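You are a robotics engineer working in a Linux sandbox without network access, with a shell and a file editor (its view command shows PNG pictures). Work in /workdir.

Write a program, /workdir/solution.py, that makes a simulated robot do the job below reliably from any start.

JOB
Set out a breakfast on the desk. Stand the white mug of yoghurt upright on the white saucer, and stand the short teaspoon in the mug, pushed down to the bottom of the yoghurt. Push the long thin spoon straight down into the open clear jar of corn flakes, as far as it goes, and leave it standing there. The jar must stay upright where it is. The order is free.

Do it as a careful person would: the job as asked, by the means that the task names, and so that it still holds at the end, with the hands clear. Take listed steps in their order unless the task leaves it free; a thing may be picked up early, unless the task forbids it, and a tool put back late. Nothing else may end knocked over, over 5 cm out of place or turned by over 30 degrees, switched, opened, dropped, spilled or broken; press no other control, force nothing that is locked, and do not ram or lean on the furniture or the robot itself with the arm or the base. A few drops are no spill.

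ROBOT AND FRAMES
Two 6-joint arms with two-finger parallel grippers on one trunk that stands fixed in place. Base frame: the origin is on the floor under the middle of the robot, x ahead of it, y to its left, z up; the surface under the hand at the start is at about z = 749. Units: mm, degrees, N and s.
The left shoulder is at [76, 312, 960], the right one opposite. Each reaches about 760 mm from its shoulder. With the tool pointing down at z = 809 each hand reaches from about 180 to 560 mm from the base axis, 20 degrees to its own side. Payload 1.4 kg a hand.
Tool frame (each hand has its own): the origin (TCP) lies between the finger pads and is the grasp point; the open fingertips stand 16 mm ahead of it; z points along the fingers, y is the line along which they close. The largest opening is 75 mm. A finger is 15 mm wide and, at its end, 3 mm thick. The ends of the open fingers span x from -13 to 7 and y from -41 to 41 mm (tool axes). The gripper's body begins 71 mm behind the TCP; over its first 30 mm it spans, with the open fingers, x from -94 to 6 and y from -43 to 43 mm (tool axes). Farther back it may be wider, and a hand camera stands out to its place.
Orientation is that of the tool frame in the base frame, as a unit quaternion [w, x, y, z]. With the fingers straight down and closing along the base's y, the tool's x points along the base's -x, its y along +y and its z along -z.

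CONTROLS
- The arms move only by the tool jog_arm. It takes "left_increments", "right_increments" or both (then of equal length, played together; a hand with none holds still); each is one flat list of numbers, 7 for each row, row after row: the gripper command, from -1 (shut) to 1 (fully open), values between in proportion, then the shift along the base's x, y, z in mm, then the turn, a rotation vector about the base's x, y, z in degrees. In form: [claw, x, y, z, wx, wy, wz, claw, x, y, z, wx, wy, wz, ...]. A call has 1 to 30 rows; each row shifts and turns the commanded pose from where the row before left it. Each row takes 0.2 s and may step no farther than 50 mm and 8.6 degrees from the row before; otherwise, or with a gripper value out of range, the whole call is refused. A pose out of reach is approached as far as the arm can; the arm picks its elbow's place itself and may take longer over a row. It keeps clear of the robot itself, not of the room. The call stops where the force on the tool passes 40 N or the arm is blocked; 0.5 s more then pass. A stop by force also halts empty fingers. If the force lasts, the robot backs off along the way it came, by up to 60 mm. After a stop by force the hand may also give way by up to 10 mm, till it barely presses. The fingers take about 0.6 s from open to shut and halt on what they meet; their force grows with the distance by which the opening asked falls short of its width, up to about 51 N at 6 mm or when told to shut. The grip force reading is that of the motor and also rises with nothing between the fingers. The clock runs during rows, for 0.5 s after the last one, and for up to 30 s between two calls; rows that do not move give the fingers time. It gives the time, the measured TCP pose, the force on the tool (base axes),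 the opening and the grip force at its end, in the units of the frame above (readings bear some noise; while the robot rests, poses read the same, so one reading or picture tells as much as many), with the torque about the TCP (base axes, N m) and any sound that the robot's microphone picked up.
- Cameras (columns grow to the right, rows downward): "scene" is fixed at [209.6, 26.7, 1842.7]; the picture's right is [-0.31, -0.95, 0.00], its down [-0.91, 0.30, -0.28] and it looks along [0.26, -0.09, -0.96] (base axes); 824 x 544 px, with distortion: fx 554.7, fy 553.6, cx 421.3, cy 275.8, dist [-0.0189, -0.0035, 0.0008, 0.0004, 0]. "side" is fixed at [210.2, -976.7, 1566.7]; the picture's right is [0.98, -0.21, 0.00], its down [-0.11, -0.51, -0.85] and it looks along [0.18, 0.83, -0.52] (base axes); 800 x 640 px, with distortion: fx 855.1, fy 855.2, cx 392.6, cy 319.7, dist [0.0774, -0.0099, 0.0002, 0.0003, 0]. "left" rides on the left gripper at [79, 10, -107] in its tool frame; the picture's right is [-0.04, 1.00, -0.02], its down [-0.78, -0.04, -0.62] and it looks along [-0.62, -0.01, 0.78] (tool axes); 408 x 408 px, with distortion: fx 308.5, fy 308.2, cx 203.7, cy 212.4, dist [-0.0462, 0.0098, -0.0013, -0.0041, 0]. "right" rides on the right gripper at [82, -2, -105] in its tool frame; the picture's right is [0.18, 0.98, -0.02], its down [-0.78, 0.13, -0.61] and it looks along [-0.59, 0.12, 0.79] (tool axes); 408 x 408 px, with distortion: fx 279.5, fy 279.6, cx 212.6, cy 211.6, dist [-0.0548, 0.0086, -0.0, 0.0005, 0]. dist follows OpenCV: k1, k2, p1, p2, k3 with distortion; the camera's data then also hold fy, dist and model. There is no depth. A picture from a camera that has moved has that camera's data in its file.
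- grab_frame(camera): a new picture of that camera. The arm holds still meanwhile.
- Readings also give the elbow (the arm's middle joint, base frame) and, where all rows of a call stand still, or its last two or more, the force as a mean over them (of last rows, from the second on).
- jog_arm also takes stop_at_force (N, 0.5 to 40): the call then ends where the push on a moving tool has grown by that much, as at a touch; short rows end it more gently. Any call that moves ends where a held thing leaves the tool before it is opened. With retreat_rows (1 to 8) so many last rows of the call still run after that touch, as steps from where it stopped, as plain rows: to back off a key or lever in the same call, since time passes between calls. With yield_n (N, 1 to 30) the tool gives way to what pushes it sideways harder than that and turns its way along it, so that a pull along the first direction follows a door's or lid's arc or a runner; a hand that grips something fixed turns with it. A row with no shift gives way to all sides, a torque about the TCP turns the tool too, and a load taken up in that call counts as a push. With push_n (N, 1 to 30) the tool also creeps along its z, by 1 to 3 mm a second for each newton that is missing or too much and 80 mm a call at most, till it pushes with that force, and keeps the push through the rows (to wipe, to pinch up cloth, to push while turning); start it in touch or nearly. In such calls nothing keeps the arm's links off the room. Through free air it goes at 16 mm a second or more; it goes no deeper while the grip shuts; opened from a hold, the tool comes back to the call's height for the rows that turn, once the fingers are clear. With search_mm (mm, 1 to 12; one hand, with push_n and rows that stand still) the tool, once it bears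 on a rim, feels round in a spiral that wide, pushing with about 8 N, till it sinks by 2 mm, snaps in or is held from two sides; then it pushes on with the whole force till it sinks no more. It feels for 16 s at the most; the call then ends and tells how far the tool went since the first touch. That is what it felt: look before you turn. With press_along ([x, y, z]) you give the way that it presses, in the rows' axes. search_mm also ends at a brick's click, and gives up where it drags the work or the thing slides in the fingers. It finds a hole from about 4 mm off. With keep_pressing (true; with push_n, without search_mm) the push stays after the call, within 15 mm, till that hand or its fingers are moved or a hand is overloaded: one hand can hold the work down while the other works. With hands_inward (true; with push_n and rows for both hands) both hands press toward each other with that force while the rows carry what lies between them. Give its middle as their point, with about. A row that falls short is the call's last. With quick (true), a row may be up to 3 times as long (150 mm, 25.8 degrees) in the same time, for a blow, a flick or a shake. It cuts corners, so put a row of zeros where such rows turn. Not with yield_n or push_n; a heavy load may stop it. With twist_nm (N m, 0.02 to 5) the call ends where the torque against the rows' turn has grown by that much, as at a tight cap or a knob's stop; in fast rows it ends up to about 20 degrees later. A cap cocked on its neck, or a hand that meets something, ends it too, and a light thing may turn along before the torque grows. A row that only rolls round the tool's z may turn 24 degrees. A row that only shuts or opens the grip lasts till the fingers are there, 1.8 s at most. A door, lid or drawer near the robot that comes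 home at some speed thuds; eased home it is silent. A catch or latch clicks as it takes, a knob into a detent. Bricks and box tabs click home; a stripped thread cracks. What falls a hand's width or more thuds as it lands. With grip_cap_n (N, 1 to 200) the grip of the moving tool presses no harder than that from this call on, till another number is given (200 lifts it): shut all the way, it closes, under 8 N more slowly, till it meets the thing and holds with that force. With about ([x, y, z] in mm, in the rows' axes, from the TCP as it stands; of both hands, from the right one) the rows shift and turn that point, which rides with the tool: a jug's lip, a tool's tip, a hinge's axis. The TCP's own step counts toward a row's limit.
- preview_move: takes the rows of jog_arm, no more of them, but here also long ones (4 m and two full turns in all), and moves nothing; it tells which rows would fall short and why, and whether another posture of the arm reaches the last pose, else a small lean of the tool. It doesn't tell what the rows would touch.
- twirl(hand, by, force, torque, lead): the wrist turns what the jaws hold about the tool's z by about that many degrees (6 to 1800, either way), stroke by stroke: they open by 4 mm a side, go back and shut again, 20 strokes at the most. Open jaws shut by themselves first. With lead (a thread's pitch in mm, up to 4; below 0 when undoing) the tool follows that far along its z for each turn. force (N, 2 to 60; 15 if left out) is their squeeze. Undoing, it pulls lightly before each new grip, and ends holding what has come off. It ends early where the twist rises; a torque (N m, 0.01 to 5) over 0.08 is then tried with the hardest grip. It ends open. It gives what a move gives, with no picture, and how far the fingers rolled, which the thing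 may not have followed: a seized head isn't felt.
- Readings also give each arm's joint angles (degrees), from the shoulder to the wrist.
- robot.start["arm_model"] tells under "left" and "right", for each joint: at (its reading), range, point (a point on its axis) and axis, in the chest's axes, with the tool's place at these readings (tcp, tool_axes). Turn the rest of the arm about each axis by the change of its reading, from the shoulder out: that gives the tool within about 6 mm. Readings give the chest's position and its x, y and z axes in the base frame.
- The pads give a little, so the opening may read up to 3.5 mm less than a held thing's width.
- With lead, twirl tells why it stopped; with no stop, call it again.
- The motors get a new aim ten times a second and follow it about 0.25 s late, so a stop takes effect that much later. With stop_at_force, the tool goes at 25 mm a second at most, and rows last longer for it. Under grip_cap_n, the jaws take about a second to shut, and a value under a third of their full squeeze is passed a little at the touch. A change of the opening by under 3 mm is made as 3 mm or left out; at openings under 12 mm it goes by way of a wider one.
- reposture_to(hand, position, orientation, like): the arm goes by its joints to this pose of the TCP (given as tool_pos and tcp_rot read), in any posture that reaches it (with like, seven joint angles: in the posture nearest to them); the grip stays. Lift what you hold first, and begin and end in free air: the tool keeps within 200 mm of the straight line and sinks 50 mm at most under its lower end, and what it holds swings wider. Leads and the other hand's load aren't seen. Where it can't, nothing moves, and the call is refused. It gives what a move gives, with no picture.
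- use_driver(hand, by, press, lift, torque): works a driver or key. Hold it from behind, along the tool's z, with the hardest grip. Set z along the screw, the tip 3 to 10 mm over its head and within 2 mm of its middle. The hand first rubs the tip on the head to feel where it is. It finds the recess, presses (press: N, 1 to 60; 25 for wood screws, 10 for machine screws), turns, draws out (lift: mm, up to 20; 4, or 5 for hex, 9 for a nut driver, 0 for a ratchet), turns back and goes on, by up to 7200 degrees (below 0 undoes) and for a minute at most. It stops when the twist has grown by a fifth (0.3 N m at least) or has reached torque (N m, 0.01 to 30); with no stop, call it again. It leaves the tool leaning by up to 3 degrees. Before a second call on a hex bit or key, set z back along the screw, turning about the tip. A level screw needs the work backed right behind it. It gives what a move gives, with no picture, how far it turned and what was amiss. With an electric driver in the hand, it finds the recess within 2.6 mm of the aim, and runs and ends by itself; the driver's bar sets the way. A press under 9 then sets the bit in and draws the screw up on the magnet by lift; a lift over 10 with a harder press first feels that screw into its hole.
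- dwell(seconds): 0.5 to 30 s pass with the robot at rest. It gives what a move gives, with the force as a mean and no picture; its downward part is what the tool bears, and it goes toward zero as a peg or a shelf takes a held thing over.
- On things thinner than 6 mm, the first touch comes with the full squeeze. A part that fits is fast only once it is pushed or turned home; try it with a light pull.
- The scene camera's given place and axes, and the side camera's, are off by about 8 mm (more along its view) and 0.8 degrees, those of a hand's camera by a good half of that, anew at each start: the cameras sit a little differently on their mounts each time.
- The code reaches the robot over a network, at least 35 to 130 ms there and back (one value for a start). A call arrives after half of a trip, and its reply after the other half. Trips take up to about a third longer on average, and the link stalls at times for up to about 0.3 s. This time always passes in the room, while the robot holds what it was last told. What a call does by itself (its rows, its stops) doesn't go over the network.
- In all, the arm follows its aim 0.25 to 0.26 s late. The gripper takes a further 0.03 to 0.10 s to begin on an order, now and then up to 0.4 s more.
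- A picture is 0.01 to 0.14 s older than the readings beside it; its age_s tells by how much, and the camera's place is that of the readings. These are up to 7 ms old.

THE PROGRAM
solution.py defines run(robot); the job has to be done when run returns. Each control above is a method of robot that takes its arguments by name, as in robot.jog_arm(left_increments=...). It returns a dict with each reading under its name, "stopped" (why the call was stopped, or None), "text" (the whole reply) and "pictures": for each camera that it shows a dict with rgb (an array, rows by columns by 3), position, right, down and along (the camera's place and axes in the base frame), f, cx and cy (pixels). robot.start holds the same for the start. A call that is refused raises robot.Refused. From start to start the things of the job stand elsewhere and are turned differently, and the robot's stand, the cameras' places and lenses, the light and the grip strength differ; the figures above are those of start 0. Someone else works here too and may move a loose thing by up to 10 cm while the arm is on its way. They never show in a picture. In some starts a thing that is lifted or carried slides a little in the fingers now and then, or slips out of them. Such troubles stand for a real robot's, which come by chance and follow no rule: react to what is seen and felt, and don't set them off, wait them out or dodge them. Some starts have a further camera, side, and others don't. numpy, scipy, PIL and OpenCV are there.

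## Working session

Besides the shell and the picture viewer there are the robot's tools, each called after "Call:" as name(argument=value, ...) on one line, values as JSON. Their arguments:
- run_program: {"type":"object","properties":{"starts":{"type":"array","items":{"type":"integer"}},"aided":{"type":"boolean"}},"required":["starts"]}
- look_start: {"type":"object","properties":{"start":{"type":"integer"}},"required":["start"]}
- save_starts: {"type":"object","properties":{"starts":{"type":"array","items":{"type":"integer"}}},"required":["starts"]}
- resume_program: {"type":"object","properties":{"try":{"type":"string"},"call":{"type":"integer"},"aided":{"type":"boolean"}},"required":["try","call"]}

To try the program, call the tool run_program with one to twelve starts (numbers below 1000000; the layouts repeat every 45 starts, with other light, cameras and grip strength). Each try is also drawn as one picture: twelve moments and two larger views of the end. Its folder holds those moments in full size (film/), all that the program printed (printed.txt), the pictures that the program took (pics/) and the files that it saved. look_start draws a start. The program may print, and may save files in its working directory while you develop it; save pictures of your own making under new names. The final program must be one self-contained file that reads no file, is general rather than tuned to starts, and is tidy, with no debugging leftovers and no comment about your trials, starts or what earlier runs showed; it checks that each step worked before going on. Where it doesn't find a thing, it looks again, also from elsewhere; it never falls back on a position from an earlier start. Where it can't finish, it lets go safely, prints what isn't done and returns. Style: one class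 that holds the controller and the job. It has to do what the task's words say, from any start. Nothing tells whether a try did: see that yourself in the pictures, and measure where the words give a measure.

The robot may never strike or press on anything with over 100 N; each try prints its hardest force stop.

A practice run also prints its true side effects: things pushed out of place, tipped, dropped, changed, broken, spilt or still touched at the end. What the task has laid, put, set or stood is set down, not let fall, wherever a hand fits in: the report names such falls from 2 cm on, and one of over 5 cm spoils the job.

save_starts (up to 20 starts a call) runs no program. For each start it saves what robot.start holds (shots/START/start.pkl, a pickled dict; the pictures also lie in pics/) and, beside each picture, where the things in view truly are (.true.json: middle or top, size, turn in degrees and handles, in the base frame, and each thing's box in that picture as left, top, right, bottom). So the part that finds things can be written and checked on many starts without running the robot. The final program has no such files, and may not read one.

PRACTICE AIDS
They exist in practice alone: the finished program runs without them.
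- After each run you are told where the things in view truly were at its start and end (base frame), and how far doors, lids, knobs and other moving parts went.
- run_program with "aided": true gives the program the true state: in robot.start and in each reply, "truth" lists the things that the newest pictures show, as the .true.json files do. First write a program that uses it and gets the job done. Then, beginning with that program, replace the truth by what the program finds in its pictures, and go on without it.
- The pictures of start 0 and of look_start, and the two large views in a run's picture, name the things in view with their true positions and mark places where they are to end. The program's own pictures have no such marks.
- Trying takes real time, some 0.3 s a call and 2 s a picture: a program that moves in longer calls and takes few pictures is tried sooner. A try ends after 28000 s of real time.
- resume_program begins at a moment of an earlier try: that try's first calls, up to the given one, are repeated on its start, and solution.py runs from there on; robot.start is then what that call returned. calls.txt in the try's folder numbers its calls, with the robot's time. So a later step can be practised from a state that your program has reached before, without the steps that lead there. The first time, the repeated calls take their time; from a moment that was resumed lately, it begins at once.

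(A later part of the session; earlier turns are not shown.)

```bash
cd /workdir && cat src/27_reg.py src/30_plan.py
```

```text
def desk_grid(desk, step):
    xs, ys = (np.arange(-half + 6, half - 5, step) for half in DESK_HALF)
    return carry(standing(desk), lattice(xs, ys, [0])).reshape(len(xs), len(ys), 3)


def bare_wood(view):
    """A picture's brightness where it shows bare desk top; NaN elsewhere."""
    pale, yellow = view.channels[..., PALE], view.channels[..., YELLOW]
    wood = (pale < -0.17) & (pale > -1.0) & (yellow < 1.0) & (view.hidden == 0)
    wood = cv2.erode(wood.astype(np.uint8), np.ones((5, 5)))
    return np.where(wood > 0, view.channels[..., LIGHT], np.float32(np.nan))


def desk_pattern(view, wood, grid, camera):
    """The mottling of the desk top at a grid's points, and where the picture shows it."""
    light = sample(wood, project(view, grid, camera))
    rays = camera[:3, 3] - grid
    shown = np.float32(np.isfinite(light) & (rays[..., 2] > 0.33 * length(rays)))
    light = np.nan_to_num(light) * shown
    step = length(grid[0, 1] - grid[0, 0])
    fine, broad = (cv2.GaussianBlur(light, (0, 0), blur / step)
                   / (cv2.GaussianBlur(shown, (0, 0), blur / step) + 1e-4) for blur in (1.8, 8))
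    return np.clip((fine - broad) * shown, -0.15, 0.15), shown


def rough_camera(view, scene, desk):
    """The camera pose near the expected one that best lays its pattern over the scene's."""
    step, reach = 4, 10
    grid, wood, found = desk_grid(desk, step), bare_wood(view), []
    known = np.pad(desk_pattern(scene, bare_wood(scene), grid, scene.camera)[0], reach)
    for turn in lattice([-3, 0, 3], [-3, 0, 3], np.linspace(-7.5, 7.5, 7)):
        camera = pose(turn, view.camera[:3, 3]) @ shifted(view.camera, -view.camera[:3, 3])
        pattern = desk_pattern(view, wood, grid, camera)[0]
        likeness = cv2.matchTemplate(known, pattern, cv2.TM_CCORR) / (length(pattern.ravel()) + 1e-6)
        shift = step * (np.array(np.unravel_index(likeness.argmax(), likeness.shape)) - reach)
        found.append((likeness.max(), shifted(camera, standing(desk)[:3, :2] @ shift)))
    return max(found, key=lambda one: one[0])[1]


def patch_shifts(seen, known, reach):
    """Rows of (row, column, shift in rows, shift in columns) for the patches that match."""
    half, out = 13, []
    (pattern, shown), (reference, mapped) = seen, known
    reference = np.pad(reference, reach)
    for i, j in product(*(range(0, size - 2 * half, 10) for size in pattern.shape)):
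        patch = np.s_[i:i + 2 * half + 1, j:j + 2 * half + 1]
        if (shown[patch] * mapped[patch]).mean() < 0.65:
            continue
        around = reference[i:i + 2 * (half + reach) + 1, j:j + 2 * (half + reach) + 1]
        likeness = cv2.matchTemplate(around, pattern[patch], cv2.TM_CCOEFF_NORMED)
        y, x = np.unravel_index(likeness.argmax(), likeness.shape)
        if likeness[y, x] > 0.6 and 0 < min(x, y) and max(x, y) < 2 * reach:
            fine = [(a - c) / (2 * a - 4 * b + 2 * c - 1e-9)
                    for a, b, c in (likeness[y - 1:y + 2, x], likeness[y, x - 1:x + 2])]
            out.append([i + half, j + half, y - reach + fine[0], x - reach + fine[1]])
    return np.reshape(out, (-1, 4))


def fit_camera(view, camera, points, pixels):
    """The camera pose that brings points onto their pixels, and which of them agree with it."""
    def misfit(change):
        return (project(view, points, camera @ pose(change[:3], change[3:])) - pixels).ravel()

    fit = least_squares(misfit, np.zeros(6), loss="cauchy")
    return camera @ pose(fit.x[:3], fit.x[3:]), length(fit.fun.reshape(-1, 2)) < 1.5


def shared_spots(view, scene, desk):
    """Pixels of the same spots of the desk top in a hand picture and in the scene picture."""
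    step, camera = 2, rough_camera(view, scene, desk)
    grid, wood = desk_grid(desk, step), bare_wood(view)
    known = desk_pattern(scene, bare_wood(scene), grid, scene.camera)
    for reach in (7, 4, 3):
        found = patch_shifts(desk_pattern(view, wood, grid, camera), known, reach)
        if len(found) < 14:
            return None
        points = grid[tuple(found[:, :2].astype(int).T)]
        pixels = project(view, points, camera)
        points = points + step * found[:, 2:] @ standing(desk)[:3, :2].T
        camera, agree = fit_camera(view, camera, points, pixels)
    return (pixels[agree], project(scene, points[agree])) if agree.mean() > 0.7 else None


def on_level(view, pixels, height, camera):
    """The points at a given height that a camera sees at these pixels."""
    lens = np.vstack([np.c_[np.diag(view.focal), view.centre], UP])
    flat = cv2.undistortPoints(pixels[:, None], lens, np.array(view.dist, float))[:, 0]
    rays = np.c_[flat, np.ones(len(flat))] @ camera[:3, :3].T
    return camera[:3, 3] + rays * (height - camera[2, 3]) / rays[:, 2:]


def adjust(scene, mounts, sightings):
    """The scene camera's pose, the desk's height and the arms that best explain the sightings."""
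    doubt = np.r_[SCENE_DOUBT, ARM_DOUBT, ARM_DOUBT]

    def world(guess):
        errors = guess * doubt
        arms = dict(zip(SIDE, map(arm_model, SIDE, errors[7:].reshape(2, -1))))
        return scene.reported @ pose(errors[:3], errors[3:6]), DESK_HEIGHT + errors[6], arms

    def misfit(guess):
        camera, height, arms = world(guess)
        parts = [guess]
        for hand, joints, view, pixels, scene_pixels in sightings:
            points = on_level(scene, scene_pixels, height, camera)
            off = project(view, points, tool_pose(arms[hand], joints) @ mounts[hand]) - pixels
            parts.append(off.ravel() * np.sqrt(8 / (len(off) + 30)))
        return np.concatenate(parts)

    return world(least_squares(misfit, 0 * doubt).x)


def box(frame, low, high):
    low, high = np.array(low, float), np.array(high, float)
    return inverse(frame @ pose(shift=(low + high) / 2)), (high - low) / 2


def drum(frame, radius, height):
    return inverse(frame @ pose(shift=height / 2 * UP)), np.array([radius, height / 2])


def ball(centre, radius):
    return pose(shift=-centre), np.array([radius])


def distance(solids, points):
    """How far points are from the nearest of some boxes, drums and balls; negative inside."""
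    flat = np.float32(points.reshape(-1, 3).T)
    nearest = np.full(flat.shape[1], 999, np.float32)
    for into, half in solids:
        local = np.float32(into[:3, :3]) @ flat + np.float32(into[:3, 3:])
        round_axes = 4 - len(half)
        extent = np.vstack([np.sqrt((local[:round_axes] ** 2).sum(0)), abs(local[round_axes:])])
        beyond = extent - np.float32(half)[:, None]
        gap = np.sqrt((np.maximum(beyond, 0) ** 2).sum(0)) + np.minimum(beyond.max(0), 0)
        nearest = np.minimum(nearest, gap)
    return nearest.reshape(points.shape[:-1])


def room_solids(desk):
    """The desk, the wall and its cupboard, the filing cabinet and the robot's stand."""
    frame, (deep, wide) = standing(desk), DESK_HALF
    return {"desk": [box(frame, (-deep, -wide, -500), (deep, wide, 0))],
            "room": [box(frame, (deep + 5, -2000, -500), (2000, 2000, 2000)),
                     box(frame, (deep - 170, -2000, 530), (2000, 2000, 2000)),
                     box(frame, (-deep - 70, -2000, -500), (deep, -wide - 10, 270)),
                     box(np.eye(4), (-300, -430, 0), (165, 430, 860)),
                     drum(pose(shift=(-100, 0, 0)), 60, 2000)]}


def thing_solids(name, place):
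    frame = standing(place)
    if name in SPOON_LENGTH:
        half = SPOON_LENGTH[name] / 2
        return {name: [box(frame, (-half, -8, -9), (half, 8, 3))]}
    solids = {name: [drum(frame, *ROUND_THINGS[name])]}
    if name == "fan":
        solids[name] += [drum(frame, 60, FAN_HUB), ball(place[:3] + FAN_HUB * UP, FAN_RADIUS)]
    if name == "mug":
        solids["mug handle"] = [box(frame, (MUG_RADIUS, -6, 15), (72, 6, 80))]
    return solids


def thing_balls(name):
    """Balls that fill a thing that is carried, in its own frame."""
    if name in SPOON_LENGTH:
        half = SPOON_LENGTH[name] / 2
        return chain((6 - half, 0, 2, 7), (half - 12, 0, 2, 16), 9)
    body = [np.c_[ring(23, z, -180, 135, 8), np.full(8, 18)] for z in (15, 47, 79)]
    return np.vstack(body + [chain((55, 0, 32, 17), (55, 0, 64, 17), 2)])


def clearance(arm, joints, tips, solids, touching=()):
    """The room that an arm has in each posture; its tips may touch the solids named."""
    room = 5 * joint_room(joints) + 5
    possible = room > -60
    links, body, tips = arm_balls(arm, joints[possible], tips)
    outer, inner = np.concatenate([body[:, 9:], tips[:, ::3]], 1)[:, :, None], links[:, None, :15]
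    gaps = [room[possible],
            (length(outer[..., :3] - inner[..., :3]) - outer[..., 3] - inner[..., 3]).min((1, 2)) + 18]
    bare = np.concatenate([links[:, 2:], body], 1)
    whole = np.concatenate([bare, tips], 1)
    for name, parts in solids.items():
        balls = bare if name in touching else whole
        gap = (distance(parts, balls[..., :3]) - balls[..., 3]).min(1)
        gaps.append(gap + 10 * (name in touching))
    room[possible] = np.min(gaps, 0)
    return room


def spoon_grasps(name):
    """Pinches of a lying spoon's handle; a skewed pinch turns the spoon into line as it shuts."""
    half = SPOON_LENGTH[name] / 2
    for lean, flip, along, tilt, skew in product(
            (-35, -24, -12, 0, 10, 20, 28, 35), (0, 180), np.arange(14, 2 * half - 50, 18),
            (-8, 0, 8), (-20, 0, 20)):
        tool = hinge(1, -lean) @ hinge(0, 180) @ hinge(2, flip)
        corners = carry(tool, FINGER_CORNERS)
        tool = hinge(0, tilt) @ shifted(tool, -corners[(corners @ [0.01, 0, 1]).argmin()])
        hold = shifted(tool, (along - half, 0, 0))
        middle = carry(hold, FINGER_CORNERS).mean(0)
        yield (hinge(2, skew, middle) @ shifted(hold, -middle), hold,
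               0.15 * abs(lean - 10) + 0.9 * abs(tilt) + 0.25 * abs(skew))


def mug_grasps():
    """Pinches of the mug's wall at the rim, the inner finger along a chord."""
    for (lean, depth), side, turn in product(RIM_DEPTHS.items(), (-1, 1), range(0, 360, 10)):
        tool = hinge(1, 180 - lean)
        front, lowest = carry(tool, FINGER_CORNERS)
        slope = np.tan(np.radians(lean))
        ahead, behind = min(front[0] - lowest[0], depth / max(slope, 0.1)), depth * slope
        corner = [(behind - ahead) / 2, side * (MUG_RADIUS - 5), MUG_HEIGHT - depth]
        tool = hinge(2, turn) @ shifted(tool, corner - lowest)
        yield tool, tool, 0.2 * lean


def grasps(name):
    """Tool poses in a thing's frame before and after the fingers shut, and the cost of each."""
    return map(np.array, zip(*(mug_grasps() if name == "mug" else spoon_grasps(name))))


def worth(rooms, costs):
    return np.where(rooms > LEAST_ROOM, rooms - costs, -999.0)


def best_few(holds, values):
    """The indices of some good grasps that are unlike each other."""
    for _ in range(7):
        best = values.argmax()
        if values[best] > -90:
            yield best
        values = np.where(abs(holds - holds[best])[:, :3, :3].max((1, 2)) < 0.3, -999, values)


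def polyline(corners, scale):
    """Points along straight legs, about a tenth of the scale apart."""
    legs = [chain(a, b, int(10 * abs((b - a) / scale).max()) + 2)[1:]
            for a, b in zip(corners, corners[1:])]
    return np.vstack([corners[0], *legs])


def way_out(point, clearance, scale, margin):
    """Short steps from a tight spot toward more room."""
    random, steps = np.random.default_rng(0), [point]
    while len(steps) < 25 and clearance(steps[-1][None])[0] < margin:
        ways = random.normal(size=(80, len(point)))
        tries = np.vstack([steps[-1], steps[-1] + 0.07 * scale * ways / length(ways)[:, None]])
        steps.append(tries[clearance(tries).argmax()])
    return steps


def route(start, goal, clearance, scale, margin):
    """A path that keeps a margin except near its ends, or None: two random trees, grown to meet."""
    def reach(first, last):
        leg = polyline([first, last], scale)
        clear = np.cumprod(clearance(leg) >= margin).sum()
        return last if clear == len(leg) else leg[int(0.7 * clear)]

    out, back = (way_out(end, clearance, scale, margin + 2) for end in (start, goal))
    if clearance(np.array([out[-1], back[-1]])).min() < margin:
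        return None
    random, trees, target = np.random.default_rng(1), ([out[-1:]], [back[-1:]]), back[-1]
    for turn in range(500):
        for tree in trees[::(-1) ** turn]:
            path = tree[length((np.array([path[-1] for path in tree]) - target) / scale).argmin()]
            target = reach(path[-1], target)
            tree.append(path + [target])
        if trees[0][-1][-1] is trees[1][-1][-1]:
            break
        target = start + random.uniform() * (goal - start)
        target = target + scale * min(0.4 + turn / 40, 1.8) * random.normal(size=len(start))
    else:
        return None
    path = polyline(trees[0][-1] + trees[1][-1][::-1], scale)
    for _ in range(40 * bool(turn)):
        first, last = np.sort(random.integers(len(path), size=2))
        leg = polyline(path[[first, last]], scale)
        if clearance(leg).min() >= margin:
            path = np.vstack([path[:first], leg, path[last + 1:]])
    return np.vstack([out, path, back[::-1]])
```

```bash
cd /workdir && sed -n 1,260p src/40_core.py
```

```text
class Breakfast:
    """The controller and the job. A step that goes wrong raises RuntimeError and is begun anew."""

    def __init__(self, robot):
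        self.robot, self.reply = robot, robot.start
        self.aim = {hand: self.joints(hand) for hand in SIDE}
        self.opening = dict.fromkeys(SIDE, FULL_OPEN)
        self.arm = {hand: arm_model(hand, 0 * ARM_DOUBT) for hand in SIDE}
        pictures = self.reply["pictures"]
        self.mount = {hand: inverse(self.tool(hand)) @ make_view(pictures[hand]).camera
                      for hand in SIDE}
        self.scene = make_view(pictures["scene"])
        self.height, self.desk, self.things = DESK_HEIGHT, None, {}
        self.sightings, self.calibrated, self.parked, self.done = [], set(), set(), set()
        self.tries, self.doubted, self.held = Counter(), {}, None
        self.first_views = [self.view(camera, pictures[camera]) for camera in ("scene", *SIDE)]

    # Where the arms are.

    def joints(self, hand):
        joints = np.delete(np.array(self.reply[hand + "_joint angles"], float), 2)
        joints[4] -= 90
        joints[[0, 4, 5]] *= -SIDE[hand]
        return joints

    def tool(self, hand):
        return tool_pose(self.arm[hand], self.joints(hand))

    def width(self, hand):
        return self.reply[hand + "_width"]

    def above(self, hand, tool):
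        return self.tool(hand)[2, 3] - tool[2, 3]

    def tips(self, hand):
        """Balls that fill the fingers and what they hold, in the tool frame."""
        tips = finger_balls(max(self.opening[hand], self.width(hand)))
        if self.held and self.held.hand == hand:
            load = thing_balls(self.held.name)
            tips = np.vstack([tips, np.c_[carry(inverse(self.held.hold), load[:, :3]), load[:, 3]]])
        return tips

    # Seeing.

    def view(self, camera, picture=None):
        """A picture, placed as well as is known, with the robot's own parts masked."""
        view = make_view(picture or self.robot.grab_frame(camera=camera)["pictures"][camera])
        view.camera = (self.tool(camera) @ self.mount[camera] if camera in SIDE
                       else self.scene.camera)
        for hand in SIDE:
            links, body, tips = arm_balls(self.arm[hand], self.joints(hand), self.tips(hand))
            if camera == "scene":
                cover_balls(view, view.hidden, np.vstack([links, body, tips]),
                            4 if hand in self.calibrated else 14)
            elif camera == hand:
                cover_balls(view, view.hidden, np.vstack([body[:9], tips]), 4)
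        return view

    def survey(self, views):
        """Map the desk and what is on it; further views help where the scene view fails."""
        self.scene = views[0]
        self.desk = find_desk([self.scene] + self.first_views[1:], self.height)
        self.things = {"fan": find_fan(self.scene, self.desk)}
        for name in [*ROUND_THINGS][:-1] + [*SPOON_LENGTH]:
            for view in views:
                place = find_thing(view, name, self.desk, self.things)
                if place is not None:
                    self.things[name] = place
                    break

    def calibrate(self, hand):
        """Show the desk to a hand's camera from several sides, and fit the arm to the pictures."""
        shots = []
        for posture in self.viewpoints(hand, 6):
            self.travel(hand, posture)
            self.jog(hand, self.aim[hand])
            shots.append((self.joints(hand), self.view(hand)))
        shift = max((find_fingers(view, self.mount[hand], self.width(hand)) for _, view in shots),
                    key=lambda found: found[1])[0]
        self.mount[hand] = shifted(self.mount[hand], -shift)
        for joints, view in shots:
            spots = shared_spots(view, self.scene, self.desk)
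            if spots:
                self.sightings.append((hand, joints, view, *spots))
        self.scene.camera, self.height, self.arm = adjust(self.scene, self.mount, self.sightings)
        if sum(sighting[0] == hand for sighting in self.sightings) >= 4:
            self.calibrated.add(hand)
        for joints, view in shots:
            view.camera = tool_pose(self.arm[hand], joints) @ self.mount[hand]
        return [view for _, view in shots]

    def viewpoints(self, hand, count):
        """Roomy postures, unlike each other, from which the hand's camera looks at the desk."""
        random = np.random.default_rng(len(self.sightings))
        postures = random.uniform([-70, -10, 45, 10, -35, -75], [70, 60, 120, 80, 35, 75], (9000, 6))
        cameras = tool_pose(self.arm[hand], postures) @ self.mount[hand]
        rays, heights = cameras[:, :3, :3] @ [0, -0.35, 1], cameras[:, 2, 3] - self.height
        spots = cameras[:, :3, 3] - rays * (heights / rays[:, 2])[:, None]
        on_desk = distance(room_solids(self.desk)["desk"], spots - 100 * UP) < -70
        in_scene = values_at(self.scene, np.float32(self.scene.hidden), spots) == 0
        postures = postures[on_desk & in_scene & (rays[:, 2] < -0.68) & (abs(heights - 220) < 80)]
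        postures = postures[self.room(hand)(postures) > 55]
        chosen = [self.joints(hand)]
        while len(chosen) <= min(count, len(postures)):
            chosen.append(postures[length((postures[:, None] - chosen) / JOINT_SCALE).min(1).argmax()])
        return sorted(chosen[1:], key=lambda posture: posture[5])

    def doubt(self, name):
        """Break off for a new look, unless such a look has just found the thing at this place."""
        doubted, self.doubted[name] = self.doubted.get(name, np.inf), self.things[name][:2]
        if length(self.things[name][:2] - doubted) > 5:
            raise RuntimeError(f"the {name} is no longer where it was")

    def confirm(self, names):
        """Check by the scene camera that these things have stayed where they were."""
        views = self.scene, self.view("scene")
        for name in names:
            before, now = (outline_votes(view, name, self.things[name]) for view in views)
            telling = (before > 0.6) & np.isfinite(now)
            self.note("confirm", name, telling.sum(), now[telling].mean() if telling.any() else 0)
            if telling.sum() >= 6 and now[telling].mean() < 0.5:
                self.doubt(name)

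    def close_look(self, hand, name):
        """Check a thing by the camera of the hand above it, and place a spoon more exactly."""
        view, place = self.view(hand), self.things[name]
        found = refine(view, "mug from aside" if name == "mug" else name, place)
        self.note("close look", name, found.place - place, found.fit, found.seen)
        if found.fit < (0.33 if name == "mug" else 0.5) or length((found.place - place)[:2]) > 14:
            self.doubt(name)
        elif name in SPOON_LENGTH:
            self.things[name] = found.place

    def sight(self, hand, posture, points):
        """The share of some points that the scene camera would see past an arm."""
        mask = np.zeros(self.scene.hidden.shape, np.float32)
        balls = np.vstack(arm_balls(self.arm[hand], posture, self.tips(hand)))
        cover_balls(self.scene, mask, balls, 8 if self.held else 25)
        return 1 - np.nan_to_num(values_at(self.scene, mask, points)).mean()

    # Planning.

    def solids(self, hand):
        """All that an arm has to keep clear of, by name."""
        solids = room_solids(self.desk)
        for name, place in self.things.items():
            solids.update(thing_solids(name, place))
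        for name in self.done & set(SPOON_LENGTH):
            solids[name] = [drum(standing(self.things[GOALS[name]]), 40, SPOON_LENGTH[name] + 10)]
        other, = set(SIDE) - {hand}
        links, _, outline = arm_balls(self.arm[other], self.joints(other), HAND_OUTLINE)
        solids["arm"] = [ball(row[:3], row[3]) for row in np.vstack([links, outline])]
        return solids

    def room(self, hand, touching=()):
        """The arm's clearance, as it is equipped now, as a function of its postures."""
        return partial(clearance, self.arm[hand], tips=self.tips(hand), solids=self.solids(hand),
                       touching=touching)

    def rate(self, hand, name, tools, rise, moved=True):
        """The room for coming straight down to each tool pose, to take a thing or to leave it."""
        solids = {key: parts for key, parts in self.solids(hand).items()
                  if not (moved and key.startswith(name))}
        flat = tools.reshape(-1, 4, 4)
        rooms, left = np.full(len(flat), -99.0), np.arange(len(flat))
        for height in (0, rise):
            joints = joints_for(self.arm[hand], shifted(flat[left], height * UP))
            left = left[joint_room(joints) > 0]
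        rooms[left] = AMPLE_ROOM
        for height in np.linspace(0, rise, int(rise / 50) + 2):
            joints = joints_for(self.arm[hand], shifted(flat[left], height * UP))
            room = clearance(self.arm[hand], joints, finger_balls(OPENINGS[name]), solids, ("desk", name))
            rooms[left] = np.minimum(rooms[left], room)
            left = left[room > 0]
        return rooms.reshape(tools.shape[:-2])

    def goal(self, name):
        """The poses in which a thing may end, and the height from which it comes down into them."""
        host = GOALS[name]
        frames = hinge(2, np.arange(0, 360, 10), self.things[host][:3] + FLOORS[host] * UP)
        if name == "mug":
            return frames, CARRY_HEIGHT - FLOORS[host]
        return (frames @ hinge(1, 90, SPOON_LENGTH[name] / 2 * UP),
                ROUND_THINGS[host][1] - FLOORS[host] + 25)

    def elbow_room(self, name, frames):
        """How far a thing would be from the other things in each of these poses."""
        parts = [part for other, place in self.things.items() if other != name
                 for parts in thing_solids(other, place).values() for part in parts]
        balls = thing_balls(name)
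        return (distance(parts, carry(frames, balls[:, :3])) - balls[:, 3]).min(-1)

    def free_poses(self, name):
        """Poses on the desk in which a thing would be free and in sight of the scene camera."""
        spots, yaws = desk_spots(self.desk, 35, 45), np.arange(0, 360, 15)
        frames = hinge(2, np.tile(yaws, len(spots)), np.repeat(spots, len(yaws), 0))
        frames = frames[self.elbow_room(name, frames) > 20]
        points = carry(frames, thing_balls(name)[:, :3] * [1, 1, 0])
        on_desk = distance(room_solids(self.desk)["desk"], points - 100 * UP) < -35
        view = without(self.scene, {k: place for k, place in self.things.items() if k != name})
        in_sight = sample(np.float32(view.hidden), project(view, points)) == 0
        return frames[(on_desk & in_sight).all(1)]

    def options(self, hand, name):
        """Every grasp of a thing, with the room that a hand has to take it and to finish."""
        takes, holds, costs = grasps(name)
        origin, (frames, rise) = standing(self.things[name]), self.goal(name)
        taking = self.rate(hand, name, origin @ takes, HOVER, moved=False)
        turned = self.elbow_room(name, origin @ takes @ inverse(holds))
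        taking[turned < min(self.elbow_room(name, origin), 0) - 6] = -99
        unique, index = np.unique(holds, axis=0, return_inverse=True)
        ending = self.rate(hand, name, frames[:, None] @ unique, rise).max(0)[index.ravel()]
        return SimpleNamespace(hand=hand, takes=takes, holds=holds, taking=taking, ending=ending,
                               costs=costs + 3 * (hand not in self.calibrated))

    def plans(self, name):
        """Ways to bring a thing to its goal or, if those are tight, to a better place first."""
        def plan(option, k, value, frames, rise):
            return SimpleNamespace(name=name, hand=option.hand, take=option.takes[k], worth=value,
                                   hold=option.holds[k], origin=standing(self.things[name]),
                                   frames=frames, rise=rise, final=len(frames) > 1)

        options, plans = [self.options(hand, name) for hand in SIDE], []
        for option in options:
            values = worth(np.minimum(option.taking, option.ending), option.costs)
            plans.append(plan(option, values.argmax(), values.max(), *self.goal(name)))
        if max(one.worth for one in plans) > AMPLE_ROOM - 2 * DETOUR_COST:
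            return plans
        stops = self.free_poses(name)

        def stop_values(option, rooms):
            for k in best_few(option.holds, worth(rooms, option.costs)):
                room = self.rate(option.hand, name, stops @ option.holds[k], HOVER)
                yield k, worth(np.minimum(room, rooms[k]), option.costs[k]) + 0.05 * room

        onward = np.full(len(stops), -999.0)
        for option in options:
            for _, values in stop_values(option, option.ending):
                onward = np.maximum(onward, values)
        way = length(stops[:, :3, 3] - self.things[name][:3])
        for option in options:
            for k, values in stop_values(option, option.taking):
                best = (values + onward - 0.01 * way).argmax()
                value = min(values[best], onward[best]) - DETOUR_COST
                plans.append(plan(option, k, value, stops[[best]], HOVER))
        return plans

    # Moving.

    def jog(self, hand, aims, pace=1.0, rest=0):
        """Play a path of joint aims, easing in and out."""
        self.parked.discard(hand)
        nominal = arm_model(hand, 0 * ARM_DOUBT)
        aims = polyline(np.vstack([self.aim[hand], aims]), JOINT_SCALE)
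        aims = np.clip(aims, JOINT_MIN - JOINT_SPARE, JOINT_MAX + JOINT_SPARE)
        way = length(np.diff(tool_pose(nominal, aims)[:, :3, 3], axis=0)) / 28
        effort = np.r_[0, np.cumsum(np.maximum(way, length(np.diff(aims, axis=0)) / 5))]
        for count in range(int(effort[-1] / pace) + 2, 999):
            speed = np.minimum(np.minimum(np.arange(count), np.arange(count)[::-1]) + 1, 3)
```

```bash
cd /workdir && sed -n 260,490p src/40_core.py; cat dev/tail.py dev/lib.py dev/brief.py dev/show.py dev/fake.py dev/s1.py
```

```text
            speed = np.minimum(np.minimum(np.arange(count), np.arange(count)[::-1]) + 1, 3)
            marks = effort[-1] * np.r_[0, np.cumsum(speed)] / speed.sum()
            tools = tool_pose(nominal, np.transpose([np.interp(marks, effort, a) for a in aims.T]))
            turns = [turn_between(a, b) for a, b in zip(tools, tools[1:])]
            rows = np.c_[np.diff(tools[:, :3, 3], axis=0), turns]
            if length(turns).max() < 8 and length(rows[:, :3]).max() < 40:
                break
        rows = np.vstack([rows, np.zeros((rest, 6))])
        rows = np.c_[np.full(len(rows), 2 * self.opening[hand] / FULL_OPEN - 1), rows]
        self.aim[hand] = aims[-1]
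        for first in range(0, len(rows), 30):
            some = rows[first:first + 30].ravel().tolist()
            self.reply = self.robot.jog_arm(**{hand + "_increments": some})
            if self.reply["stopped"]:
                self.aim[hand] = self.joints(hand)
                raise RuntimeError(self.reply["stopped"])

    def grip(self, hand, opening):
        self.opening[hand] = opening
        self.jog(hand, self.aim[hand], rest=3)

    def travel(self, hand, joints, pace=1.0):
        """Go to a posture by a way that is clear."""
        room = self.room(hand)
        for margin in (35, 22, 12):
            path = route(self.joints(hand), joints, room, JOINT_SCALE, margin)
            if path is not None:
                return self.jog(hand, path[1:], pace)
        raise RuntimeError(f"no clear way for the {hand} arm")

    def step(self, hand, tool):
        """Add to the aim what the joints lack of a pose, which makes up for friction and load."""
        lack = joints_for(self.arm[hand], tool) - self.joints(hand)
        self.jog(hand, self.aim[hand] + lack, 0.4)
        self.note("   step", self.tool(hand)[:3, 3] - tool[:3, 3], turn_between(tool, self.tool(hand)),
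                  "z %.1f" % (self.tool(hand)[2, 3] - self.height), self.reply[hand + "_contact_force"], self.width(hand))

    def settle(self, hand, tool, within=2.0):
        for _ in range(5):
            now = self.tool(hand)
            if max(length((now - tool)[:3, 3]), 2.5 * length(turn_between(now, tool))) < within:
                break
            self.step(hand, tool)

    def slide(self, hand, tool, goal, firmness=40):
        """Follow the vertical through a pose to a height above it. False if the tool stalls over
        so many mm of aim on the way."""
        way, stalled = np.sign(goal - self.above(hand, tool)), 0
        while way * (goal - (height := self.above(hand, tool))) > 2:
            stride = min(np.clip(height / 2, 6, 18) if way < 0 else 18, abs(goal - height))
            self.step(hand, shifted(tool, (height + way * stride) * UP))
            stalled = max(stalled + stride - 1.5 * way * (self.above(hand, tool) - height), 0)
            if stalled > firmness:
                return False
        return True

    def relax(self, hand):
        """Stop pushing, or bearing a load."""
        self.jog(hand, self.joints(hand), 0.4)

    def glide(self, hand, goal):
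        """Carry the mug upright and as low as it can go, until it is above a pose."""
        hold = self.held.hold
        start, end = (np.r_[frame[:2, 3], bearing(frame[:2, 0])]
                      for frame in (self.tool(hand) @ inverse(hold), goal))
        end[2] = start[2] + wrapped(end[2] - start[2])
        room = self.room(hand, ("desk", "saucer", "lid", *set(SPOON_LENGTH) - self.done))

        def tools(places):
            return standing(np.insert(places, 2, self.height + height, axis=1)) @ hold

        for height, margin in product((CARRY_HEIGHT, 90, 180), (22, 14, LEAST_ROOM)):
            path = route(start, end, lambda places: room(joints_for(self.arm[hand], tools(places))),
                         np.array([80.0, 80, 25]), margin)
            if path is not None:
                self.slide(hand, tools(path)[0], 0, 90)
                for tool in tools(path[::-3][::-1]):
                    self.settle(hand, tool, 8)
                return
        raise RuntimeError("no clear way for the mug")

    def park(self, hand):
        """Fold an arm where it hides the least of the desk from the scene camera."""
        postures = np.array([[turn, *fold, 0, 0] for turn in range(-60, 61, 15) for fold in FOLDS])
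        sights = [self.sight(hand, posture, desk_spots(self.desk, 40, 0)) for posture in postures]
        values = (np.minimum(self.room(hand)(postures), 60) + 300 * np.array(sights)
                  - abs(postures[:, 0] - 20 * SIDE[hand]) / 15)
        self.travel(hand, postures[values.argmax()])
        self.parked.add(hand)

    # The job.

    def pick(self, plan):
        name, hand = plan.name, plan.hand
        tool = plan.origin @ plan.take
        self.grip(hand, OPENINGS[name])
        self.travel(hand, joints_for(self.arm[hand], shifted(tool, HOVER * UP)))
        self.settle(hand, shifted(tool, HOVER * UP), 3)
        self.confirm(set(FLOORS) & set(self.things))
        self.close_look(hand, name)
        tool = standing(self.things[name]) @ plan.take
        if not self.slide(hand, tool, 0 if name == "mug" else 10):
            raise RuntimeError(f"the fingers don't get down to the {name}")
        if name in SPOON_LENGTH:
            self.slide(hand, tool, -14, 8)
        self.note("down", self.above(hand, tool))
        self.grip(hand, 0)
        self.note("shut", self.width(hand), self.reply[hand + "_gripper_force"])
        self.held = plan
        del self.things[name]
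        if not 3 < self.width(hand) < 19:
            self.release(HOVER)
            raise RuntimeError(f"the fingers have no proper hold of the {name}")
        self.relax(hand)
        self.slide(hand, tool, CARRY_HEIGHT, 120)
        self.view(hand)

    def set_down(self, frames, rise, host=None):
        """Bring what is held into the roomiest of some poses, press it home and let it go."""
        name, hand, hold = self.held.name, self.held.hand, self.held.hold
        hosts = {host, GOALS.get(host)} & set(self.things)
        postures = joints_for(self.arm[hand], shifted(frames @ hold, rise * UP))
        values = worth(self.rate(hand, name, frames @ hold, rise), 0.1 * abs(postures[:, 4]))
        for k, watched in product(np.flatnonzero(values > -90), hosts):
            outline = bulk(watched, self.things[watched])[0]
            values[k] += 25 * min(self.sight(hand, postures[k], outline), 0.3)
        frame = frames[values.argmax()]
        tool = frame @ hold
        if name == "mug":
            self.glide(hand, frame)
        else:
            self.travel(hand, joints_for(self.arm[hand], shifted(tool, rise * UP)), 0.8)
        self.settle(hand, shifted(tool, rise * UP), 3)
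        if hosts:
            self.confirm(hosts)
        self.view(hand)
        if not self.slide(hand, tool, 10) and self.above(hand, tool) > 25:
            self.slide(hand, tool, rise, 120)
            raise RuntimeError(f"the {name} meets something on its way down")
        self.slide(hand, tool, -25, 20 if host and name != "mug" else 10)
        self.note("bottom", self.above(hand, tool))
        self.relax(hand)
        self.settle(hand, shifted(tool, self.above(hand, tool) * UP), 2.5)
        self.view(hand)
        self.release(max(rise, HOVER))

    def release(self, rise):
        """Open the hand if the thing is still in it, and draw the fingers up and away."""
        plan, self.held = self.held, None
        tool = self.tool(plan.hand)
        frame = tool @ inverse(plan.hold)
        self.things[plan.name] = np.r_[frame[:2, 3], self.height, bearing(frame[:2, 0])]
        if self.width(plan.hand) > 1:
            self.grip(plan.hand, OPENINGS[plan.name])
        self.slide(plan.hand, tool, rise)

    def put_back(self):
        """Free the hand after a step has gone wrong."""
        hand = self.held.hand
        if self.width(hand) > 1:
            try:
                return self.set_down(self.held.origin[None], CARRY_HEIGHT)
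            except RuntimeError:
                if self.held and self.width(hand) > 1:
                    self.slide(hand, self.tool(hand), -400, 30)
        if self.held:
            self.release(HOVER)

    def look(self, views=()):
        """Fold the arms away, map the desk anew and see what is done."""
        for hand in SIDE:
            if hand not in self.parked:
                self.park(hand)
        self.survey([self.view("scene"), *views])
        self.done -= set(SPOON_LENGTH) & set(self.things)
        if {"mug", "saucer"} <= set(self.things):
            offset = length((self.things["mug"] - self.things["saucer"])[:2])
            self.note("mug off saucer", offset)
            self.done = self.done | {"mug"} if offset < WELL_PLAY else self.done - {"mug"}

    def advance(self, name):
        """Take the next step that brings a thing toward its goal."""
        needed = {name, GOALS[name]}
        if needed - set(self.things):
            self.look([view for hand in SIDE for view in self.calibrate(hand)])
        for missing in needed - set(self.things):
            raise RuntimeError(f"the {missing} is nowhere to be seen")
        plan = max(self.plans(name), key=lambda one: one.worth)
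        self.note("plan", name, plan.hand, plan.final, plan.worth, plan.take[:3, 2], plan.take[:3, 3])
        if plan.worth < -90:
            raise RuntimeError(f"no hand has room to bring the {name} to the {GOALS[name]}")
        if plan.hand not in self.calibrated:
            self.calibrate(plan.hand)
            return
        self.pick(plan)
        self.set_down(plan.frames, plan.rise, GOALS[name] if plan.final else None)
        if plan.final:
            self.done.add(name)

    def note(self, *words):
        pass

    def run(self):
        self.survey(self.first_views[:1])
        for _ in range(len(GOALS) * (MOST_TRIES + 1)):
            try:
                if self.held:
                    self.put_back()
                self.look()
                todo = [name for name in GOALS
                        if name not in self.done and self.tries[name] < MOST_TRIES]
                if not todo:
                    break
                self.tries[todo[0]] += 1
                self.advance(todo[0])
            except (RuntimeError, self.robot.Refused) as trouble:
                self.note("TROUBLE", trouble)
                print(f"Taking a new look: {trouble}")
        for name in GOALS:
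            if name not in self.done:
                print(f"Not done: the {name} has not been brought to the {GOALS[name]}.")


import pickle,time,traceback
from copy import deepcopy
def run(robot):
    np.set_printoptions(precision=1,suppress=True,linewidth=200);f=open('log.txt','w',buffering=1);LOG=[('start',robot.start,None)];JOG=[]
    NM={'saucer':'saucer','lid':'corn flakes jar cap','mug':'diner mug','timer':'kitchen timer','jar':'corn flakes jar','fan':'desk fan','long spoon':'soda spoon','teaspoon':'teaspoon'}
    class Proxy:
        start=robot.start;Refused=robot.Refused;n=0;truth={}
        def jog_arm(s,**k):
            s.n+=1;r=robot.jog_arm(**k);h=list(k)[0].split('_')[0]
            JOG.append((s.n,h,B.aim[h].copy(),len(k[h+'_increments'])//7,{a:b for a,b in r.items() if a.startswith(h)},B.held and B.held.name));return r
        def grab_frame(s,camera):
            s.n+=1;r=robot.grab_frame(camera=camera)
            s.truth={t['name']:t for t in r.get('truth',[])}
            LOG.append((camera,r,deepcopy({k:v for k,v in vars(B).items() if k in('reply','arm','mount','height','desk','things','held','done','opening','calibrated')}|{'cam':B.scene.camera,'n':s.n})))
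            if B.held and NM[B.held.name] in s.truth:
                t=s.truth[NM[B.held.name]];F=B.tool(B.held.hand)@inverse(B.held.hold)
                B.note('  truth',camera,t['centre'],t['yaw'],t['tilt'],t['foot_top_z'],'model',carry(F,[16.5,0,47] if B.held.name=='mug' else [0,0,2.5])[0],F[:3,0]*100)
            return r
    class Dev(Breakfast):
        def note(s,*w): print(f'[{P.n} {s.reply["time"]:.0f}s]',*[round(float(x),2) if isinstance(x,(float,np.floating)) else x for x in w],file=f)
        def survey(s,*a):
            t0=time.time();super().survey(*a);o=[]
            for n,p in s.things.items():
                t=P.truth.get(NM[n])
                if t is None: o.append(f'{n}@{p}');continue
                c=np.array(t['handles'][0][:2] if n=='fan' else t['centre'][:2])
                if n=='mug': c=c-16.5*ring(1,0,t['yaw'],t['yaw'],1)[0,:2]
                o.append(f'{n}{p[:2]-c}')
            s.note('survey %.1fs z %.1f'%(time.time()-t0,s.height),*o)
    P=Proxy();B=Dev(P)
    import io,contextlib
    try:
        with contextlib.redirect_stdout(f): B.run()
    except Exception: B.note(traceback.format_exc());print('CRASH')
    pickle.dump(LOG,open('log.pkl','wb'));pickle.dump(JOG,open('jog.pkl','wb'))
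import sys,time,pickle,glob,os
sys.path.insert(0,'/workdir/dev')
import truth as TR
from mont import mont
for f in sorted(glob.glob('/workdir/src/*.py')): exec(compile(open(f).read(),f,'exec'))
cv2.setNumThreads(1)
np.set_printoptions(precision=1,suppress=True,linewidth=170)
NM={'saucer':'saucer','lid':'corn flakes jar cap','mug':'diner mug','timer':'kitchen timer','jar':'corn flakes jar','fan':'desk fan','long spoon':'soda spoon','teaspoon':'teaspoon'}
def tplace(n,d):
    t=d.get(NM[n])
    if t is None: return None
    p=np.array([*t['centre'][:2],t['foot_top_z'][0],t['yaw']])
    if n=='mug': p[:3]=carry(standing(p),[-16.5,0,0])[0]
    if n=='fan': p[:2]=t['handles'][0][:2];p[3]-=90
    return p
def tworld(i):
    d=TR.allthings(i);F=TR.deskframe(d)
    return np.r_[carry(F,[97,0,0])[0],bearing(F[:2,0])],{n:tplace(n,d) for n in NM if NM[n] in d}
def logs(pat):
    for d in sorted(glob.glob(f'/workdir/runs/{pat}')):
        if os.path.exists(d+'/log.pkl'): yield os.path.basename(d).replace('start',''),pickle.load(open(d+'/log.pkl','rb'))
def restore(L,st):
    B=Breakfast(SimpleNamespace(start=L[0][1]));vars(B).update({k:v for k,v in st.items() if k not in('cam','n')});B.scene.camera=st['cam'];return B
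def truth(r): return {t['name']:t for t in r.get('truth',[])}
def draw(p,v,X,flip,col=(0,255,0),k=2,im=None):
    if im is None: im=cv2.resize(p['rgb'][...,::-1],None,fx=k,fy=k,interpolation=cv2.INTER_CUBIC)
    for u in project(v,X): cv2.circle(im,tuple(np.int32(np.round((u+.5)*k-.5)).tolist()),1,col,-1)
    return im[::-1,::-1].copy() if flip else im
def svload(f):
    p,C,hid,desk,T=pickle.load(open(f,'rb'));v=make_view(p);v.camera=C;v.hidden=hid;return p,v,desk,T
import sys,re,glob
for a in sys.argv[1:]:
    run,st,*rng=a.split(':');lo,hi=(map(int,rng) if rng else (0,9999))
    out=[];n=0
    for l in open(glob.glob(f'/workdir/runs/{int(run):03d}_start{st}')[0]+'/log.txt'):
        m=re.match(r'\[(\d+) \d+s\] +(.*)',l)
        if not m:
            if not l.startswith('Taking') and lo<=n<=hi and l.strip() and '^^' not in l: out.append('\n'+l.strip()[:110])
            continue
        n,t=int(m[1]),re.sub(r' +',' ',m[2]).replace('[ ','[').replace('.0,',',').replace('.0]',']')
        if not lo<=n<=hi: continue
        w=t.replace('long spoon','long').split()
        if w[0]=='plan': out.append(f'\n{n} '+' '.join(w[1:]))
        elif w[0] in('down','shut','bottom'): out.append(f'{w[0]}={float(w[1]):.1f}')
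        elif w[0]=='truth' and w[1]!='scene': out.append(f't{w[6]}')
        elif w[0]=='close': out.append(f'cl{w[-2]}')
        elif w[0]=='TROUBLE': out.append(f'!{n} '+t[8:].replace('; the commanded pose is now the measured one','')[:60])
        elif w[0] not in('step','survey','confirm','truth','mug'): out.append(t[:80])
        elif w[0]=='mug' and float(w[-1])<60: out.append('off'+w[-1])
    print('==',a,' '.join(out))
from lib import *
# show.py run cols width call...
d=glob.glob(f'/workdir/runs/{int(sys.argv[1]):03d}_*')
d=[x for x in d if len(d)==1 or x.endswith('start'+os.environ.get('S',''))][0]
L=pickle.load(open(d+'/log.pkl','rb'));W=int(sys.argv[3]);ims=[];lab=[]
by={st['n']:(k,r,st) for k,r,st in L[1:]}
for a in sys.argv[4:]:
    n,*name=a.split(':');n=str(min(by,key=lambda m:abs(m-int(n)-.1)));k,r,st=by[int(n)];p=r['pictures'][k];im=p['rgb'][...,::-1].copy()
    if k in SIDE: im=im[::-1,::-1]
    elif name:
        v=make_view(p);nm={'long':'long spoon'}.get(name[0],name[0]);R=int(name[1]) if len(name)>1 else 100 if k=='scene' else 150
        X=np.array(st['reply'][nm+'_tool_pos'])-50*UP if nm in SIDE else st['things'][nm][:3]+100*UP
        u=project(v,X).astype(int)+400;im=np.pad(im,((400,400),(400,400),(0,0)))[u[1]-R:u[1]+R,u[0]-R:u[0]+R]
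    ims.append(im);lab.append(n+' '+k)
cv2.imwrite('/workdir/dev/m1.png',mont(ims,int(sys.argv[2]),W,lab))
from lib import *
import io,contextlib
class Fake:
    class Refused(Exception): pass
    def __init__(s,i):
        s.start=TR.load(i);s.r=dict(s.start);s.T={h:TR.read_pose(s.start,h) for h in SIDE};s.n=0;s.rows=0
    def grab_frame(s,camera): return s.start
    def jog_arm(s,**k):
        s.n+=1
        for h in SIDE:
            for r in np.reshape(k.get(h+'_increments',[]),(-1,7)):
                T=s.T[h];s.T[h]=pose(r[4:],T[:3,3]+r[1:4])@shifted(T,-T[:3,3]);s.rows+=1
                s.r[h+'_width']=max(10,(r[0]+1)*37.5)
            q=joints_for(arm_model(h,0*ARM_DOUBT),s.T[h])
            q[[0,4,5]]*=-SIDE[h];q[4]+=90;s.r[h+'_joint angles']=np.insert(q,2,0)
        s.r['stopped']=None;return dict(s.r)
class Sim(Breakfast):
    def survey(s,v): s.desk=s.D;s.height=s.D[2];s.things={k:v.copy() for k,v in s.W.items()};s.scene=v[0]
    def calibrate(s,h):
        v=s.viewpoints(h,6);s.out.append(f'cal{h[0]}'+('' if len(v)==6 else f'({len(v)})'))
        for p in v: s.travel(h,p)
        s.calibrated.add(h)
    def confirm(s,names):
        if s.held:
            n=sorted(names)[-1];s.out.append('v%d'%np.isfinite(outline_votes(s.view('scene'),n,s.things[n])).sum())
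    def close_look(s,h,n): pass
    def slide(s,h,t,g,f=0): return super().slide(h,t,max(g,0),99)
    def release(s,rise):
        p=s.held;super().release(rise)
        if p.final and p.name!='mug' and rise>45: del s.W[p.name]
        else: s.W[p.name]=s.things[p.name]+[0,0,9*p.final,0]
    def glide(s,h,g):
        z=[];st=s.step
        s.step=lambda h,t:(st(h,t),z.append((t@inverse(s.held.hold))[2,3]-s.height))
        try: super().glide(h,g)
        finally: del s.step
        if z and max(z)>50: s.out.append('HIGH%d'%max(z))
    def note(s,*w):
        if w[0]=='plan' and w[2] in s.calibrated: s.out.append(f'|{w[1][0]}{w[2][0].upper()}{"" if w[3] else "~"}{w[4]:.0f}')
        if w[0]=='TROUBLE': s.out.append(f'!{w[1]}')
def make(i):
    R=Fake(i);B=Sim(R);B.D,B.W=tworld(i);B.out=[];return R,B
def one(i):
    t0=time.time();R,B=make(i)
    with contextlib.redirect_stdout(io.StringIO()): B.run()
    return f'{i} {time.time()-t0:.0f}s {len(B.done)} '+' '.join(B.out)[:200]
if __name__=='__main__':
    from multiprocessing import Pool
    for o in Pool(2).imap(one,[int(a) for a in sys.argv[1:]] or [i for i in TR.STARTS if i<45]): print(o,flush=True)
from lib import *
import re
for nm,L in logs(sys.argv[1]):
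    run,i=nm.split('_');i=int(i)
    ns={int(m) for m in re.findall(r'\[(\d+) \d+s\] survey',open(f'/workdir/runs/{run}_start{i}/log.txt').read())}
    if not os.path.exists(f'/workdir/shots/{i}/pics/000_scene.true.json'): continue
    C,_=TR.truecam(TR.load(i)['pictures']['scene'],TR.things(i));T=TR.allthings(i);desk=tworld(i)[0];last=None
    for k,r,st in L[1:]:
        T={**T,**truth(r)}
        if k=='scene' and st['n'] in ns:
            sig=np.array([T[NM[n]]['centre'] for n in('mug','saucer','jar','long spoon','teaspoon')])
            if last is None or abs(sig-last).max()>3:
                last=sig;B=restore(L,st);B.scene.camera=C;B.arm={h:arm_model(h,0*ARM_DOUBT) for h in SIDE};v=B.view(k,r['pictures'][k])
                pickle.dump((r['pictures'][k],C,v.hidden,desk,T),open(f'sv/{nm}_{st["n"]}.pkl','wb'))
```

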